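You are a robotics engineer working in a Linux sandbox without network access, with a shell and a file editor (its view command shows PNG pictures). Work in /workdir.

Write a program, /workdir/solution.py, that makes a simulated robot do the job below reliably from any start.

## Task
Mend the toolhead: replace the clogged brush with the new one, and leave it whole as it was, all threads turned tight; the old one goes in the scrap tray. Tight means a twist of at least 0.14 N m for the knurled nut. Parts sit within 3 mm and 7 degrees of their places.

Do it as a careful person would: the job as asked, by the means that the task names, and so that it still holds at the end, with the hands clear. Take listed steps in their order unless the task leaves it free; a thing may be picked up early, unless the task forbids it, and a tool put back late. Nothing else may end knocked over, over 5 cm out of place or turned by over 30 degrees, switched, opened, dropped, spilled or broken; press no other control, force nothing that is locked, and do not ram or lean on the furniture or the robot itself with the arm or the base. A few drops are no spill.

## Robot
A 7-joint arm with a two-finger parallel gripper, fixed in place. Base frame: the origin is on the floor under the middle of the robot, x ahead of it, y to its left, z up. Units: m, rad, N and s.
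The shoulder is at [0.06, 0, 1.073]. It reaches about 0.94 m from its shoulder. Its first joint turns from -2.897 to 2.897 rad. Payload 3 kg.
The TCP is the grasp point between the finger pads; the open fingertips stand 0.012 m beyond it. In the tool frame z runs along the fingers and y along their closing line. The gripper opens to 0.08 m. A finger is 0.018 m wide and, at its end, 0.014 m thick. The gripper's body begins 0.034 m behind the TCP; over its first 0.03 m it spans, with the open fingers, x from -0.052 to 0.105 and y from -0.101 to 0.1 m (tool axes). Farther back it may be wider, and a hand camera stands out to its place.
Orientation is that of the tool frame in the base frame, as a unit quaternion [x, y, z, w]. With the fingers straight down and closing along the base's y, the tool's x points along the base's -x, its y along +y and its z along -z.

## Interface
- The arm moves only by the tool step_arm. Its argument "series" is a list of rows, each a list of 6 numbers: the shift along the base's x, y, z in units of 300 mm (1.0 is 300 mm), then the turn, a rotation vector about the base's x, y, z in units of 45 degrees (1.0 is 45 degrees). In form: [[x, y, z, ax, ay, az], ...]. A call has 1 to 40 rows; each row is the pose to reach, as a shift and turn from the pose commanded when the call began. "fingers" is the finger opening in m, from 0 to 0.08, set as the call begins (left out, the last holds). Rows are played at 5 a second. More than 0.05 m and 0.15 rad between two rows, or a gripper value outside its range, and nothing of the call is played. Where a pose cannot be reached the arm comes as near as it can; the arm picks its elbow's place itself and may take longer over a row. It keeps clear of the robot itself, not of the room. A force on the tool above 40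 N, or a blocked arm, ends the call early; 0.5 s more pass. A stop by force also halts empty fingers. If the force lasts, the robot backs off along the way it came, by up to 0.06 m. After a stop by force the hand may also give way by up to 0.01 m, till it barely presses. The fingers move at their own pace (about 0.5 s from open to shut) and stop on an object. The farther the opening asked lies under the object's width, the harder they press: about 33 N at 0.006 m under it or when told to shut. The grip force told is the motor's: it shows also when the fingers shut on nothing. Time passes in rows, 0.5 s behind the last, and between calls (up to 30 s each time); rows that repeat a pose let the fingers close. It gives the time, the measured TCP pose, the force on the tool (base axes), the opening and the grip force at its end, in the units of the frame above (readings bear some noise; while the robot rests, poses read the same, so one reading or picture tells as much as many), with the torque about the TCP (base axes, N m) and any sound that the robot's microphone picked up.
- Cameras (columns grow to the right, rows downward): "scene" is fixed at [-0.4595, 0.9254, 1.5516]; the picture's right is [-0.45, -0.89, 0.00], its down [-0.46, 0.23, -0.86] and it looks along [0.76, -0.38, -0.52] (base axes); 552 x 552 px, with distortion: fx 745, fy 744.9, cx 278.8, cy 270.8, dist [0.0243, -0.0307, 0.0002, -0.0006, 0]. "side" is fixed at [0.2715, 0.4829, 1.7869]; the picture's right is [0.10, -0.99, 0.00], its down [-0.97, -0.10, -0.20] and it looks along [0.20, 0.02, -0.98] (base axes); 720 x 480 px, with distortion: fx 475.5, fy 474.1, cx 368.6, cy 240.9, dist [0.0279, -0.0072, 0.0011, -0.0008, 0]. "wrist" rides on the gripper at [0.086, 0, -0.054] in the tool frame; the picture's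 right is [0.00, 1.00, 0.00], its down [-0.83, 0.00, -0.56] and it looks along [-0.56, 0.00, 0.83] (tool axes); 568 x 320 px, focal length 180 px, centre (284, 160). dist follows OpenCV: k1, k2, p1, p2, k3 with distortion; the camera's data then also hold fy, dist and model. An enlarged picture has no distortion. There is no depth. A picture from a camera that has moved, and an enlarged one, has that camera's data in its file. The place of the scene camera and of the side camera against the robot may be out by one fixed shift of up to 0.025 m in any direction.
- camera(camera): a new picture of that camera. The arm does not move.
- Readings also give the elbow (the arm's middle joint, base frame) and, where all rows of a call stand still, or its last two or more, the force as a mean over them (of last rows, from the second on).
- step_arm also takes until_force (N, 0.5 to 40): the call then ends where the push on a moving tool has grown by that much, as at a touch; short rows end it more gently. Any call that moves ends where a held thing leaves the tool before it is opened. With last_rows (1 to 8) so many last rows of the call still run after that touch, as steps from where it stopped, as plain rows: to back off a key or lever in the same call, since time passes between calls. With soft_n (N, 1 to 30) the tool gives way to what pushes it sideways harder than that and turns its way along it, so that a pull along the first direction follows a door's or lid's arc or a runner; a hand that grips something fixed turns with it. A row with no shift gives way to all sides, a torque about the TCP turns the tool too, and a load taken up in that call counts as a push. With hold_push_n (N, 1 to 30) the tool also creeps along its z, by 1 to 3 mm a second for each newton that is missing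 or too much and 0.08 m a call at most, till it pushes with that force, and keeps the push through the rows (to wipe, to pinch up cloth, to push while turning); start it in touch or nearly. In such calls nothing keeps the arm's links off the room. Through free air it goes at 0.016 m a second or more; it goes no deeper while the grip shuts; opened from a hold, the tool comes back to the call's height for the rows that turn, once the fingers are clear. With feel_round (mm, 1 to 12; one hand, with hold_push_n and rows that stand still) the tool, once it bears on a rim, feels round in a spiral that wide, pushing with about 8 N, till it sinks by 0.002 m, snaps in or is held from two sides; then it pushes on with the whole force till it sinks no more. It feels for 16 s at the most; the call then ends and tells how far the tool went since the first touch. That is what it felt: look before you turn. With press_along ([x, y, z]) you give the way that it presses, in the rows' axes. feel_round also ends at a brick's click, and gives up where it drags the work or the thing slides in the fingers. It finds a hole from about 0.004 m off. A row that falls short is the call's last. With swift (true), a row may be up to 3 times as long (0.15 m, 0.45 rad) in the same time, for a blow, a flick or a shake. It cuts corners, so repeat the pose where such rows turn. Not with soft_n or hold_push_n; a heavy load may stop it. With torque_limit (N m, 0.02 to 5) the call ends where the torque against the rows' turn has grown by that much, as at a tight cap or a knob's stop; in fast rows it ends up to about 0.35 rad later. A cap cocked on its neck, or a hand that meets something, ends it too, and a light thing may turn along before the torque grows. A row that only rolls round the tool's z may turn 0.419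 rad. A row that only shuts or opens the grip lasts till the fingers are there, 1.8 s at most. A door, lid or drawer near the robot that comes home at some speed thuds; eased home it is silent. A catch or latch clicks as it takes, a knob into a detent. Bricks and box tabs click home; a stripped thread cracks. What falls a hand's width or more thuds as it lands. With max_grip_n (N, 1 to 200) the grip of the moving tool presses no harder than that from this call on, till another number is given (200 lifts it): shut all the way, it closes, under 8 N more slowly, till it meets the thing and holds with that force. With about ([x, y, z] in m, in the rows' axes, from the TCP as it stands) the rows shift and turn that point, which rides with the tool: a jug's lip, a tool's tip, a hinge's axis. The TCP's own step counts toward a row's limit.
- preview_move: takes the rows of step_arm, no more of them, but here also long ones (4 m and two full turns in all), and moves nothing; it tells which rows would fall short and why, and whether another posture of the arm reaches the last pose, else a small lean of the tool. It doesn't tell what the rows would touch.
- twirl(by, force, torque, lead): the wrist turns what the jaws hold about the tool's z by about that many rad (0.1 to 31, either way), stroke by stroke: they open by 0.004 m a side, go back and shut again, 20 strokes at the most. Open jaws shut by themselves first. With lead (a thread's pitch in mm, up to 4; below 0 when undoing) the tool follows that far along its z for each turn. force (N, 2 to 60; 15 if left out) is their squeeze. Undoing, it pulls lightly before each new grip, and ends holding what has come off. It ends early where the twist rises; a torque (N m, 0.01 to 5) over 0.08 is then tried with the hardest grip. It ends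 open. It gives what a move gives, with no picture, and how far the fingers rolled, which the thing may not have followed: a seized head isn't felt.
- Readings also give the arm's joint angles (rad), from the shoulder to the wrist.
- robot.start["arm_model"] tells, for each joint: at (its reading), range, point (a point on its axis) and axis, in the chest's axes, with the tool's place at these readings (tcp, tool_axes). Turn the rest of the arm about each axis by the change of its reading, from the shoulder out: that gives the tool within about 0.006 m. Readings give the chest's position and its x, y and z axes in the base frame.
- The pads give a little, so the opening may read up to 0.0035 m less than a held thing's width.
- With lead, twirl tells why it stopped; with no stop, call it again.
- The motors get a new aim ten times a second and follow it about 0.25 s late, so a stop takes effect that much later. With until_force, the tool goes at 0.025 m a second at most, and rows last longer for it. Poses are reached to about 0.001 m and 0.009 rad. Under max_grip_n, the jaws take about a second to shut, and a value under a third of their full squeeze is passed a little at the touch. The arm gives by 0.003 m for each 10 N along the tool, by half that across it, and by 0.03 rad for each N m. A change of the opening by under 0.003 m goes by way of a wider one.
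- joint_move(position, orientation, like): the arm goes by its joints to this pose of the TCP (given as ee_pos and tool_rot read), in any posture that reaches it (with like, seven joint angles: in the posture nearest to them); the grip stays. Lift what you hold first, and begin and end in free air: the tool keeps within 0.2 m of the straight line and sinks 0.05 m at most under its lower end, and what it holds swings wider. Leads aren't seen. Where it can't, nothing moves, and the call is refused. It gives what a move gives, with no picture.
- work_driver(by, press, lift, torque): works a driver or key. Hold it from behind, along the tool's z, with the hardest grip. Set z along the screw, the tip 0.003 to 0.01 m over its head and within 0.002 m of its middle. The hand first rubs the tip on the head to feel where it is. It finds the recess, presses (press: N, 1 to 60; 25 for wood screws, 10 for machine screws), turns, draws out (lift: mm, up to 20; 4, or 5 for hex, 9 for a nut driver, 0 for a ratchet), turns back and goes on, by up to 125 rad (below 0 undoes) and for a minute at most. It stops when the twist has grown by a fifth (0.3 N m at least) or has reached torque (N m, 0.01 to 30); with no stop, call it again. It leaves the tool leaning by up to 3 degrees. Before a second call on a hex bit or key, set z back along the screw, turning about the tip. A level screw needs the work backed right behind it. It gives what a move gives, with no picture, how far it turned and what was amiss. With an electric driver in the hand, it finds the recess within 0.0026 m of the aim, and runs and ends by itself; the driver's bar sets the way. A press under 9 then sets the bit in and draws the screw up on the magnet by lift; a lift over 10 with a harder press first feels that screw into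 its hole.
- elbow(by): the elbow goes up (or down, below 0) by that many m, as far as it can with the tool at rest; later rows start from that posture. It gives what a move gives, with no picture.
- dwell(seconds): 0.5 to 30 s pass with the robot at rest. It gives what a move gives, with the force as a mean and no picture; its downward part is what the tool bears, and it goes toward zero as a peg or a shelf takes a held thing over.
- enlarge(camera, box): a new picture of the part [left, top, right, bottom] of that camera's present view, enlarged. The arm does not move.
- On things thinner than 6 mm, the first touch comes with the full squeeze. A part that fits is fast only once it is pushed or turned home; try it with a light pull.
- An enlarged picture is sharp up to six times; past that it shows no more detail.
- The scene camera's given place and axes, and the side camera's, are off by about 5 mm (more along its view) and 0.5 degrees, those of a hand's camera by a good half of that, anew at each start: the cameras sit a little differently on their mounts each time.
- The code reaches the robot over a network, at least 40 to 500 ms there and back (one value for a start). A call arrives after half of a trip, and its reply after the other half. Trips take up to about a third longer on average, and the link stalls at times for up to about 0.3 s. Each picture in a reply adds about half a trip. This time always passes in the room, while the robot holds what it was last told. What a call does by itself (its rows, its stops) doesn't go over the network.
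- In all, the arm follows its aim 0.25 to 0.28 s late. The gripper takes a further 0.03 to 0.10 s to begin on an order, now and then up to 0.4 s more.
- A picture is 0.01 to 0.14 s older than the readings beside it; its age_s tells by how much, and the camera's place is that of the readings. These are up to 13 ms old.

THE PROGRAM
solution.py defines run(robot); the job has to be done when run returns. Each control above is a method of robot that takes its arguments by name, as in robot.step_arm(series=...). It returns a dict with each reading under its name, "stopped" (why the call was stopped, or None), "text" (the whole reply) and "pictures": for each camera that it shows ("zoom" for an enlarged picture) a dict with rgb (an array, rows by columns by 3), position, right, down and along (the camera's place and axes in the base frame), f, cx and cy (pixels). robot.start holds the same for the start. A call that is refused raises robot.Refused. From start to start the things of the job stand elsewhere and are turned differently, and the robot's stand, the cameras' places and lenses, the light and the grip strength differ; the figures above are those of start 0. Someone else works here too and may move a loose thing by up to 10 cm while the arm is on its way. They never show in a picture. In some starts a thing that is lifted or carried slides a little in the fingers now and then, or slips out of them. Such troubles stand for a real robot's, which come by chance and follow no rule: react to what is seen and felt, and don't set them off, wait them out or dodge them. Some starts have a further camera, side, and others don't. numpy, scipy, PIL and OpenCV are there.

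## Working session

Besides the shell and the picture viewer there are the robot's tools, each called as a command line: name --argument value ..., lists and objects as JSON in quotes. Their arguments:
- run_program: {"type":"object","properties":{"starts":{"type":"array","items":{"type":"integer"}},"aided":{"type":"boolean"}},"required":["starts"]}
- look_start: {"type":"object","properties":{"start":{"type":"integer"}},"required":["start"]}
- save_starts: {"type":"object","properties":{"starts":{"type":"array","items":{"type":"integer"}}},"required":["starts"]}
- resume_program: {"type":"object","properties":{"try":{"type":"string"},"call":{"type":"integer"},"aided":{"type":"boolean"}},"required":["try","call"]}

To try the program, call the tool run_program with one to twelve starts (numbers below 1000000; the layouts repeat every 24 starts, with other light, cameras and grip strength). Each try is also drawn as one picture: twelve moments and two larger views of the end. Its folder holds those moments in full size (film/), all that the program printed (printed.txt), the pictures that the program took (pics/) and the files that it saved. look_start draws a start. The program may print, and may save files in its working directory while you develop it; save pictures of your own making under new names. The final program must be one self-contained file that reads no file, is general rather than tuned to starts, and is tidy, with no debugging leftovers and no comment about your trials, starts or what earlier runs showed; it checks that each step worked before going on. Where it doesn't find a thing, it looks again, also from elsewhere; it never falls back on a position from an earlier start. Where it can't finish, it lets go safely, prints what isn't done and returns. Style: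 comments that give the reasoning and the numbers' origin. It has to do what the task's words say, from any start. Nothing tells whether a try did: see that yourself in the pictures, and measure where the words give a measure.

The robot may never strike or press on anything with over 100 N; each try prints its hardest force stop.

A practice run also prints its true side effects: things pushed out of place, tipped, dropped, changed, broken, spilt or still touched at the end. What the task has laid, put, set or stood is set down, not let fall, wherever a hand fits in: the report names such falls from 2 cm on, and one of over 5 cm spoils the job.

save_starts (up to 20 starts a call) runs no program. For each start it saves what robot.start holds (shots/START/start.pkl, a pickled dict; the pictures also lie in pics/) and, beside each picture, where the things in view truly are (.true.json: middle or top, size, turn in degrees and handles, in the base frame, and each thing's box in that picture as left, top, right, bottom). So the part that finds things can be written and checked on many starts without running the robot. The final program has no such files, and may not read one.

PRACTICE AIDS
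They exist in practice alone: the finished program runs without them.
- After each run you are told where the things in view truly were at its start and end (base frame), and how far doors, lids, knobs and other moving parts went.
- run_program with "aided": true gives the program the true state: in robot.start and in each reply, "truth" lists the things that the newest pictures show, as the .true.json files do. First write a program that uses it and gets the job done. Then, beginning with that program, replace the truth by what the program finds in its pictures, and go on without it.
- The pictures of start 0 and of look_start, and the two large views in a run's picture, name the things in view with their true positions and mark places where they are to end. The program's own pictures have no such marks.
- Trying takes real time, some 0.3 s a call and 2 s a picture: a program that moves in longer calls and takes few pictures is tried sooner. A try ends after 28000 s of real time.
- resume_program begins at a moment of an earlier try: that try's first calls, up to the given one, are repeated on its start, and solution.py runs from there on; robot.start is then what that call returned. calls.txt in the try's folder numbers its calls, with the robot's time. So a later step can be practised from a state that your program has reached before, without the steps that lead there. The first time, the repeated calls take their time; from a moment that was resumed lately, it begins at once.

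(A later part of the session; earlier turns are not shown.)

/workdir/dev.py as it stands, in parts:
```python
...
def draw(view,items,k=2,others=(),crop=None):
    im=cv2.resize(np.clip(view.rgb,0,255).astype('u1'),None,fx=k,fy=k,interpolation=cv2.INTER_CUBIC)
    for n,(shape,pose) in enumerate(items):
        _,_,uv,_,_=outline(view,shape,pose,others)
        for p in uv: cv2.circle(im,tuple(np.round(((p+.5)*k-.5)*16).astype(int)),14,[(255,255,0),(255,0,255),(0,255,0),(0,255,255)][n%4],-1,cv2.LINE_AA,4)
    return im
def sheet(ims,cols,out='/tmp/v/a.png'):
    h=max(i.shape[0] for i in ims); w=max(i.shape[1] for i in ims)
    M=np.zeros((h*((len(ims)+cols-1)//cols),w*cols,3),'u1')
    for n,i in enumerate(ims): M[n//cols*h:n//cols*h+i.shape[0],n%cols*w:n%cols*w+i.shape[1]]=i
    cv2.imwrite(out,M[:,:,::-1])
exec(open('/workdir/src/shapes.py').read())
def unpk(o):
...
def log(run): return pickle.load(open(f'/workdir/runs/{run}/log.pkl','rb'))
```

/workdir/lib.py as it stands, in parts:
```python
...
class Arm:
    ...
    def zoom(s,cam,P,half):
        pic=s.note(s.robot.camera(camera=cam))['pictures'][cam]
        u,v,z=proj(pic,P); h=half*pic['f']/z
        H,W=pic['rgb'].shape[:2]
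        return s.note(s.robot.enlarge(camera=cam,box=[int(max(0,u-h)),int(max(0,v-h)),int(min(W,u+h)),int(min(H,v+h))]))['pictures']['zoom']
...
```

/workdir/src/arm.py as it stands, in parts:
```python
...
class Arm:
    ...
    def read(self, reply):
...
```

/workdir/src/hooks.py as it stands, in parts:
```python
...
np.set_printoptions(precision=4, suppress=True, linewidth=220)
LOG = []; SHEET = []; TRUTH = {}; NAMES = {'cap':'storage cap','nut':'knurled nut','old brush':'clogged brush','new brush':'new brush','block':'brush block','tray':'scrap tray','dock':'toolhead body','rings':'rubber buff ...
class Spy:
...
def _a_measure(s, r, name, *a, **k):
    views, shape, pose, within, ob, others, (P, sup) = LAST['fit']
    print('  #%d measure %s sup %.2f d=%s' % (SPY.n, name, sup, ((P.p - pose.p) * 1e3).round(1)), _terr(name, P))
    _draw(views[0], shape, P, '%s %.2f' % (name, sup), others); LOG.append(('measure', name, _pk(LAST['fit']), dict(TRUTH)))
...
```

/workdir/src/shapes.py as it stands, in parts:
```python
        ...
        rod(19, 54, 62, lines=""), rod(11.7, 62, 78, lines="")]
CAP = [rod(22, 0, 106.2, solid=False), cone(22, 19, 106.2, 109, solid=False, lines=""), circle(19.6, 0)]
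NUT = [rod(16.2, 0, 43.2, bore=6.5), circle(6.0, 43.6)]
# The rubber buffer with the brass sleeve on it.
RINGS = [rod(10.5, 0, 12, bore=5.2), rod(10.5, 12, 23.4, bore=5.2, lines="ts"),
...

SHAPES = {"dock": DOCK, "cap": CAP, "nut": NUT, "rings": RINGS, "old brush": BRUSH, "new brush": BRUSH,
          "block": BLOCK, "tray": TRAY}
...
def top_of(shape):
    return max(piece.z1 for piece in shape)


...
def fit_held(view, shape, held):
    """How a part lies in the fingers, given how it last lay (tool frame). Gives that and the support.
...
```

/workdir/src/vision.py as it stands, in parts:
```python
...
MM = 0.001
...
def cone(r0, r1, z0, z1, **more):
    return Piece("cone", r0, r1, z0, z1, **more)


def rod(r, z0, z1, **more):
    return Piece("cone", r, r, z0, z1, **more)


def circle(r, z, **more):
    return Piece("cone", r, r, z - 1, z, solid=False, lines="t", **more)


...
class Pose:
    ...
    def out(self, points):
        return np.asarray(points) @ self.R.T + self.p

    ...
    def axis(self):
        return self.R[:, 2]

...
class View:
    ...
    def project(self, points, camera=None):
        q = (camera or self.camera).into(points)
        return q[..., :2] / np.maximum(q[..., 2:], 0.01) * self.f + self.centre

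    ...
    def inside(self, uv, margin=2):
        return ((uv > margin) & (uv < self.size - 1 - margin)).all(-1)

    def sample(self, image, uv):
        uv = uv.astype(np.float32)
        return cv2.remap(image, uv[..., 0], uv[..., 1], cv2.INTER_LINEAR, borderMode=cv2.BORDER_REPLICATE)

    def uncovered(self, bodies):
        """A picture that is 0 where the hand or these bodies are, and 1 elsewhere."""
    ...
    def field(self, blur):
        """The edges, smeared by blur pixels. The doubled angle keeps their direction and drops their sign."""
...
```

View /tmp/v/a.png

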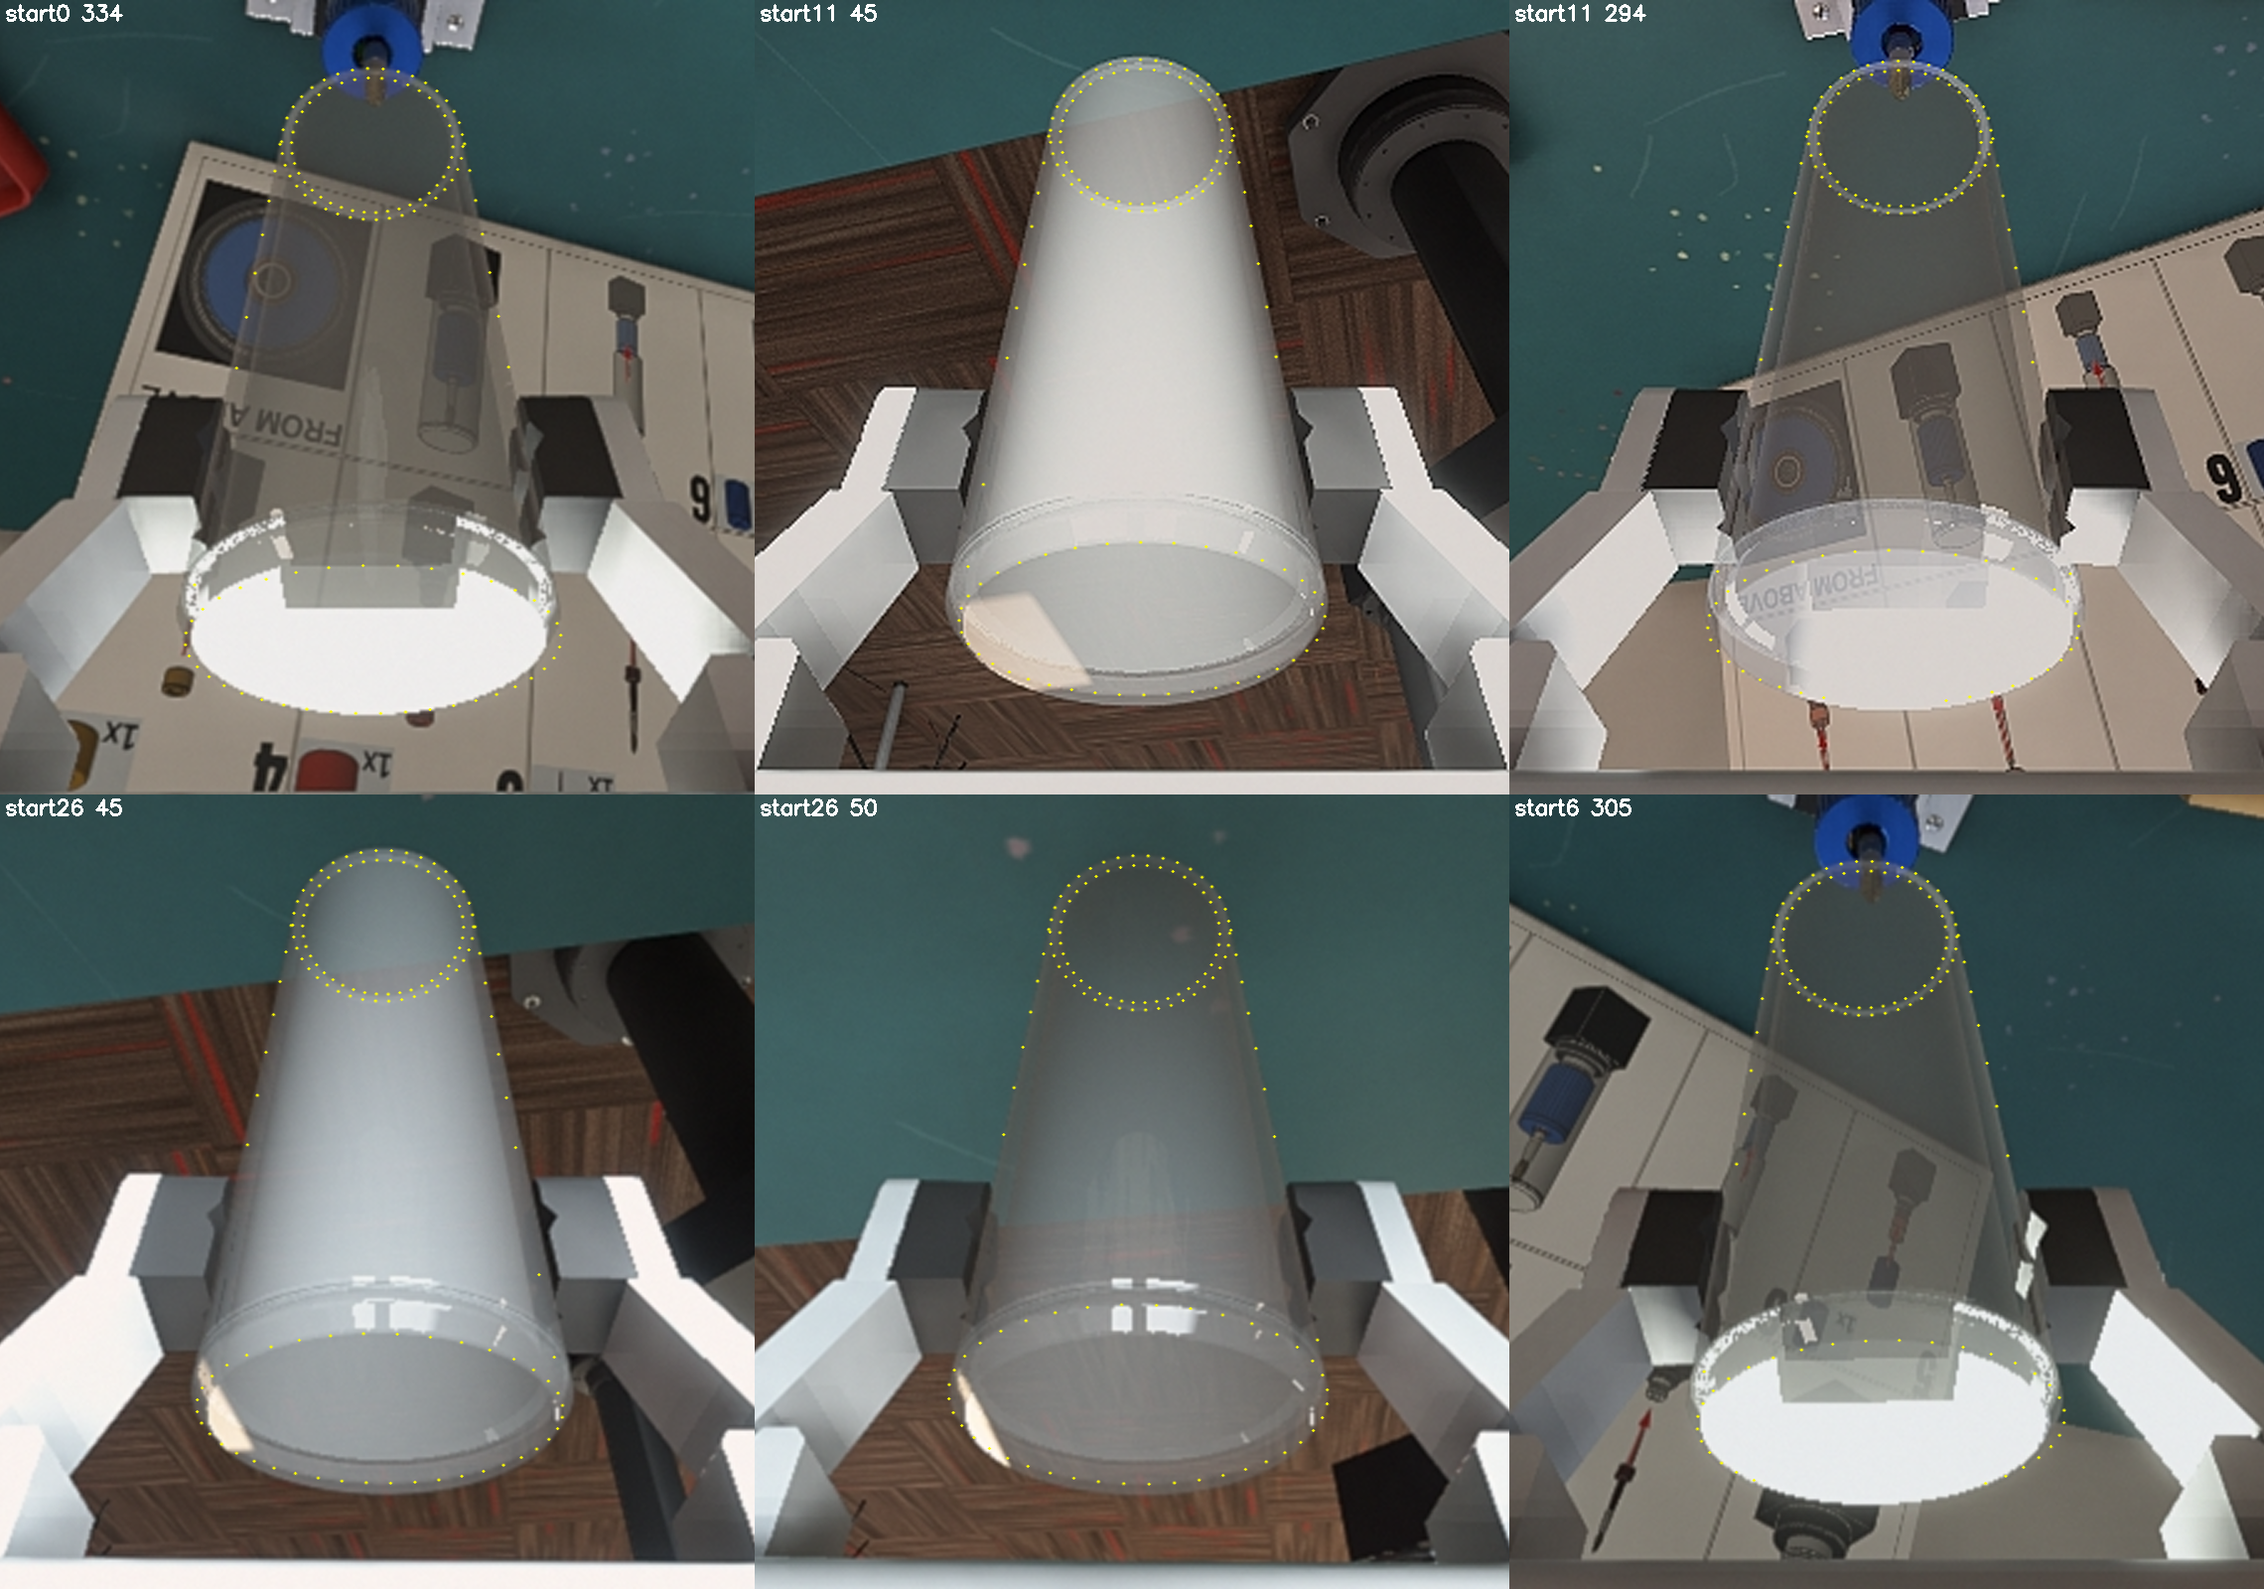

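```bash
cd /workdir && cat > rims.py <<'EOF'
from dev import *
import glob,sys
def acc(items,rs,zs):
    A=np.zeros((len(zs),len(rs)))
    a=np.linspace(0,2*np.pi,60,endpoint=False); c=np.c_[np.cos(a),np.sin(a)]; t=np.c_[-np.sin(a),np.cos(a),0*a]
    for v,P in items:
        F=v.field(.6); m=v.uncovered([])
        for i,z in enumerate(zs):
            pts=np.concatenate([rs[:,None,None]*c[None],np.full((len(rs),60,1),z)],2)*MM
            uv=v.project(P.out(pts)); d=v.project(P.out(pts+t*1e-4))-uv; d/=np.linalg.norm(d,axis=2)[...,None]; n=d[...,::-1]*[1,-1]
            s=(v.sample(F,uv)*np.dstack([n[...,0]**2-n[...,1]**2,2*n[...,0]*n[...,1]])).sum(2)*v.inside(uv)*v.sample(m,uv)
            A[i]+=s.mean(1)
    return A/len(items)
def peaks(A,rs,zs,n=5):
    M=(A==ndimage.maximum_filter(A,5)); k=np.argwhere(M); k=k[np.argsort(-A[M])][:n]
    return [(round(rs[j],1),round(zs[i],1),round(A[i,j],2)) for i,j in k]
if __name__=='__main__':
  st=[];he=[];nst=[];nhe=[]
  for f in sorted(glob.glob('runs/023*')):
    for kind,name,d,T in log(f[5:]):
        if name not in('cap','nut'): continue
        if kind=='held':
            v,shape,held,(P,sup)=unpk(d)
            sw=lambda h: np.arctan2(h.axis[0],-h.axis[2])
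            if abs(sw(P)-sw(held))<.015 and sup>.6 and np.abs(P.p-held.p).max()<.0015: (he if name=='cap' else nhe).append((v,v.tool*P))
        if kind=='measure':
            views,shape,pose,w,ob,oth,(P,sup)=unpk(d)
            if sup>.5: (st if name=='cap' else nst).append((views[0],P))
  rs=np.arange(16,24,.2)
  for nm,it in(('stand',st),('held',he)):
    for zs in (np.arange(98,114,.3),np.arange(-4,8,.3)):
        print(nm,len(it),np.array(peaks(acc(it,rs,zs),rs,zs)).tolist())
  rs=np.arange(4,18,.2)
  for nm,it in(('nut stand',nst),('nut held',nhe)):
    for zs in (np.arange(34,48,.3),np.arange(-4,6,.3)):
        print(nm,len(it),np.array(peaks(acc(it,rs,zs),rs,zs)).tolist())
EOF
python rims.py
```

```text
stand 39 [[22.0, 106.4, 0.47], [20.0, 108.8, 0.4], [20.2, 104.9, 0.22], [23.8, 113.9, 0.07]]
stand 39 [[21.8, -0.7, 0.3], [21.0, -4.0, 0.3], [19.6, -0.4, 0.26]]
held 15 [[22.0, 106.1, 0.22], [19.8, 104.6, 0.17], [18.6, 107.6, 0.14], [17.0, 108.2, 0.13], [22.0, 103.4, 0.12]]
held 15 [[21.2, -2.8, 0.41], [19.4, 0.2, 0.4], [22.0, -0.1, 0.39]]
nut stand 41 [[16.2, 43.3, 0.5], [6.8, 44.2, 0.45], [6.0, 43.0, 0.44], [4.0, 47.8, 0.18], [13.6, 34.0, 0.16]]
nut stand 41 [[16.4, 0.5, 0.2], [4.0, 4.4, 0.05], [12.8, -4.0, 0.05], [4.8, 5.9, 0.04], [11.2, -2.8, 0.04]]
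nut held 18 [[5.8, 43.0, 0.52], [6.6, 43.9, 0.46], [16.0, 43.0, 0.32], [15.2, 43.6, 0.3], [4.0, 41.5, 0.29]]
nut held 18 [[16.2, -0.1, 0.22], [13.6, -4.0, 0.15], [11.2, -3.7, 0.02], [13.2, -1.0, 0.02], [13.4, 2.3, 0.01]]
```

```bash
cd /workdir && python - <<'EOF'
p='src/shapes.py'; s=open(p).read()
s=s.replace('CAP = [rod(22, 0, 106.2, solid=False), cone(22, 19, 106.2, 109, solid=False, lines=""), circle(19.6, 0)]','CAP = [rod(22, 0, 106.3, solid=False), cone(22, 20, 106.3, 108.8, solid=False, lines="t"),\n       circle(20, 104.8), circle(19.6, 0)]')
s=s.replace('circle(6.0, 43.6)]','circle(5.9, 43), circle(6.7, 44)]')
open(p,'w').write(s)
EOF
cat > reheld.py <<'EOF'
from dev import *
import glob,sys
NAMES = {'cap':'storage cap','nut':'knurled nut','old brush':'clogged brush','new brush':'new brush','rings':'rubber buffer'}
which=sys.argv[1]; ims=[]; rows=[]
for f in sorted(sum([glob.glob('runs/%s*'%r) for r in sys.argv[2].split(',')],[])):
    prev=None
    for kind,name,d,T in log(f[5:]):
        if kind=='measure' and name==which: prev=None
        if kind=='held' and name==which:
            v,shape,held,(P0,sup0)=unpk(d)
            if name!='new brush': shape=SHAPES[name]
            if prev is not None and v.no-prev[0]<12: held=prev[1]
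            P,sup=fit_held(v,shape,held); prev=(v.no,P)
            t=T[NAMES[name]]; W=v.tool*P; mid=top_of(SHAPES[name])/2 if name!='rings' else .006
            e=(W.out([0,0,mid])-t['centre'])*1e3; sw=lambda h: np.arctan2(h.axis[0],-h.axis[2])
            tl=np.degrees(np.arccos(W.axis[2])); rows.append(np.r_[e,tl-t['tilt'],sup])
            if np.abs(e).max()>2.5 or abs(tl-t['tilt'])>1.5 or sup<.5:
                print(f[5:],v.no,'sup %.2f'%sup,'d',((P.p-held.p)*1e3).round(1),'sw %.3f'%(sw(P)-sw(held)),'err',e.round(1),'tilt %.1f/%d'%(tl,t['tilt']),'tool tilt %.0f'%np.degrees(sw(held)))
                im=draw(v,[(shape,W)],k=2)[:,268:868]; cv2.putText(im,f[9:]+' %d'%v.no,(5,20),0,.7,(255,255,255),2); ims.append(im)
rows=np.array(rows); print(len(rows),rows.mean(0),rows.std(0))
if ims: sheet(ims[:6],3)
EOF
python reheld.py cap 022,023; python reheld.py nut 022,023;python reheld.py rings 022,023;python reheld.py "old brush" 022,023; python reheld.py "new brush" 022,023
```

```text
023_start25 46 sup 0.50 d [-0.7 -0.2  0.1] sw -0.001 err [0.1 0.2 0.6] tilt 0.7/1 tool tilt -0
023_start8 299 sup 0.47 d [ 0.2  0.6 -2.1] sw -0.022 err [-0.9 -1.3  2.6] tilt 1.2/0 tool tilt -0
43 [ 0.0872 -0.089   0.2171  0.2224  0.6283] [0.4969 0.679  0.6123 0.3442 0.0644]
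37 [ 0.2932 -0.1297  0.7178 -0.0269  0.8422] [0.5257 0.8146 0.5213 0.3611 0.0556]
023_start11 124 sup 0.82 d [1.1 0.1 0. ] sw 0.015 err [ 0.3 -0.6  4.9] tilt 0.5/1 tool tilt 50
023_start11 128 sup 0.80 d [-0.  0.  0.] sw -0.001 err [ 0.2 -0.5  5.5] tilt 0.1/2 tool tilt 51
26 [-0.2341  0.2773  0.7067  0.1081  0.8281] [0.4182 0.6984 1.4032 0.9433 0.0277]
023_start9 166 sup 0.84 d [-3.5 -0.2  1.3] sw 0.039 err [-0.1  0.8 -0.9] tilt 2.1/0 tool tilt -45
023_start9 172 sup 0.78 d [-1.7 -0.1  2.9] sw 0.015 err [ 0.2  1.2 -2.8] tilt 79.2/82 tool tilt -42
26 [ 0.1986  0.1073 -0.7522  0.25    0.7127] [0.6084 0.7843 0.8932 0.7464 0.0601]
022_start2 216 sup 0.66 d [-3.9  0.   1.2] sw 0.027 err [ 0.4 -1.  -3.6] tilt 1.5/0 tool tilt 46
022_start2 220 sup 0.68 d [-0.7  0.1  5.4] sw -0.020 err [ 1.7  0.1 -7.9] tilt 1.3/4 tool tilt 47
023_start10 201 sup 0.89 d [ 1.  -0.3 -1.1] sw -0.029 err [-0.3  0.2  0.1] tilt 1.6/0 tool tilt -0
023_start10 204 sup 0.91 d [ 0.3 -0.  -0.3] sw -0.001 err [ 0.4 -0.1 -0.3] tilt 0.2/2 tool tilt -2
023_start3 219 sup 0.57 d [ 0.4 -0.5  1.7] sw -0.034 err [ 1.5  1.7 -2.7] tilt 1.9/0 tool tilt 0
023_start4 215 sup 0.65 d [ 0.3 -0.4 10.3] sw -0.046 err [-1.1 -0.5 -2.7] tilt 2.9/3 tool tilt 17
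023_start4 221 sup 0.64 d [ 0.1 -0.1 -0. ] sw -0.001 err [-0.8 -0.5 -2.6] tilt 0.5/0 tool tilt 15
023_start5 223 sup 0.90 d [-5.4 -0.   4.7] sw 0.003 err [-0.4 -1.1 -7.6] tilt 0.3/0 tool tilt 46
023_start5 228 sup 0.87 d [-2.7  0.1  1.9] sw 0.004 err [ -0.8  -0.8 -10.9] tilt 0.4/0 tool tilt 46
023_start7 225 sup 0.79 d [-4.1  0.2 -1.3] sw 0.075 err [-1.1 -0.8 -2.9] tilt 4.1/0 tool tilt 46
023_start7 230 sup 0.74 d [-0.2 -0.1  1.4] sw -0.021 err [-0.8 -0.2 -3.5] tilt 1.2/4 tool tilt 50
023_start8 208 sup 0.65 d [-3.7  0.1 -1.2] sw 0.072 err [-0.2 -0.4 -2. ] tilt 4.3/0 tool tilt 46
023_start8 213 sup 0.67 d [ 1.1 -0.   5.4] sw -0.046 err [ 1.7 -0.1 -4.7] tilt 2.6/4 tool tilt 50
24 [ 0.2157  0.1152 -2.4706  0.3234  0.704 ] [0.8697 0.8585 2.7892 1.6663 0.1014]
```

View /tmp/v/a.png

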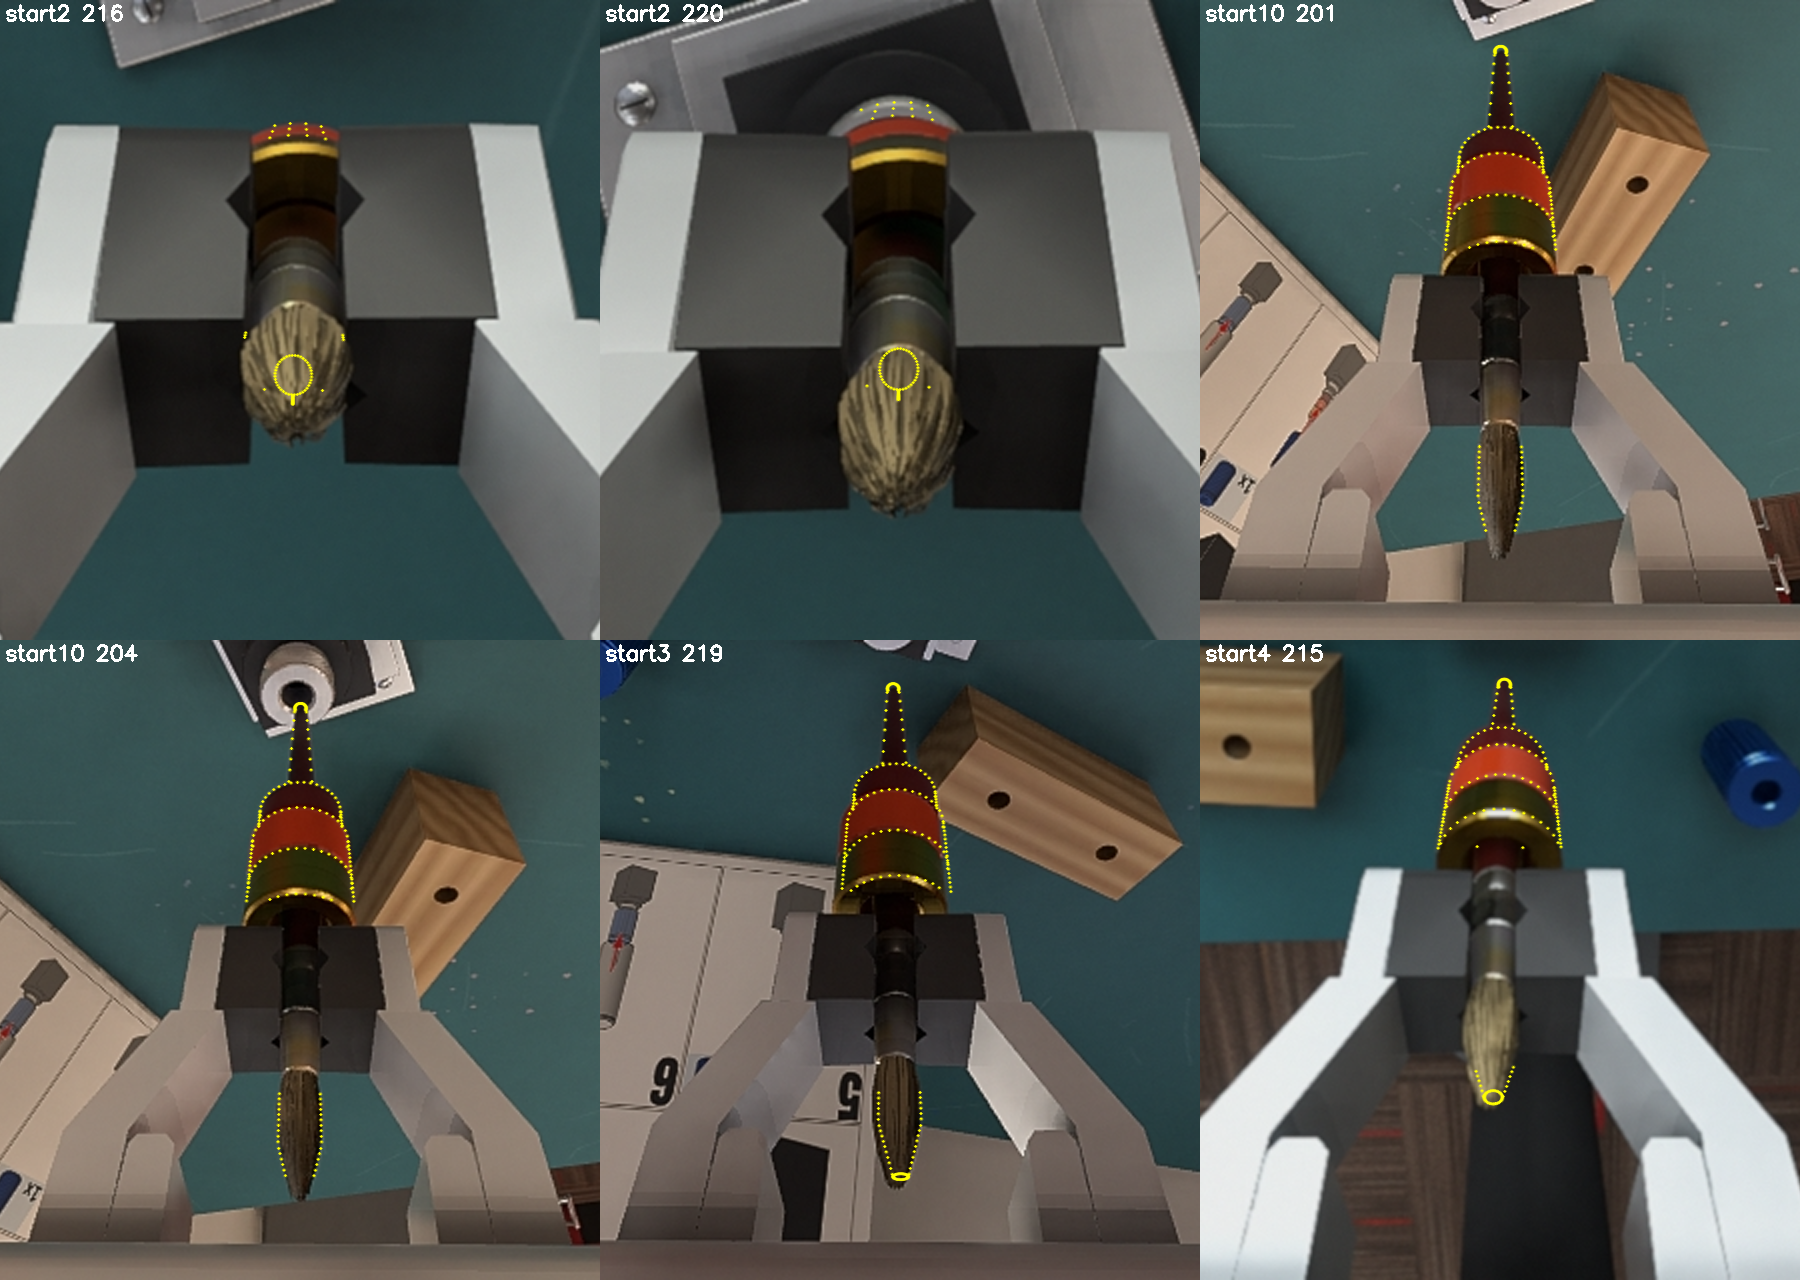

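```bash
cd /workdir && ls runs/023_start7/pics | tail -4; tail -12 runs/023_start7/calls.txt; python - <<'EOF'
import cv2,glob,numpy as np
f=sorted(glob.glob('runs/023_start7/pics/*zoom.png'))[-1]
a=cv2.resize(cv2.imread(f),None,fx=1.4,fy=1.4); b=cv2.imread('runs/023_start7/film.png')[600:,:]
M=np.zeros((a.shape[0]+b.shape[0],b.shape[1],3),'u1'); M[:a.shape[0],:a.shape[1]]=a; M[a.shape[0]:]=b; cv2.imwrite('/tmp/v/a.png',M)
EOF
grep -h 'moved=True' -B3 -A6 runs/023_start4/log.txt | cut -c1-200
```

```text
359_zoom.json
359_zoom.png
397_zoom.json
397_zoom.png
349 712.0 s step_arm
350 713.0 s step_arm
351 714.2 s step_arm
352 715.3 s step_arm
353 717.5 s step_arm
354 719.6 s step_arm
355 721.7 s step_arm
356 723.9 s dwell
357 724.8 s step_arm
358 726.1 s step_arm
359 727.9 s step_arm
360 728.1 s enlarge
== measure_toolhead call 7 t 11 real 42
  error [ 2.2 -0.2  3.5 -1.6  2.6 -0.5] {'dock': (array([0.5799, 0.5808, 0.7404]), 'err [-0.1  0.8  0.4] tilt 0'), 'tray': (array([0.7721, 0.4327, 0.7404]), 'err [-3.9 -1.3  0.4] tilt 0'), 'block': (a
== cap_off call 20 t 49 real 87
  #22 glance moved=True {}
  #23 at [0.5799 0.5808 0.8854] yaw 223 (rel 175) tilt 17 slack 0.080
  #24 measure cap sup 0.59 d=[ 0.2  0.3 -0. ] err [ 0.   1.1 -0.1] tilt 0
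  #31 hold cap w 0.0435 F 33.0 [-0.0266  0.      0.0875]
   #32 step_arm p=[0.5797, 0.5798, 0.8911] w=0.0435/33.3 F=[0.3, 0.3, -0.5]  {'heard': 'pop'}
   #33 dwell p=[0.5798, 0.5798, 0.8912] w=0.0435/32.8 F=[-0.03, 0.11, -0.65]  
  #42 at [0.735  0.25   0.8318] yaw 205 (rel 185) tilt 17 slack 0.135
```

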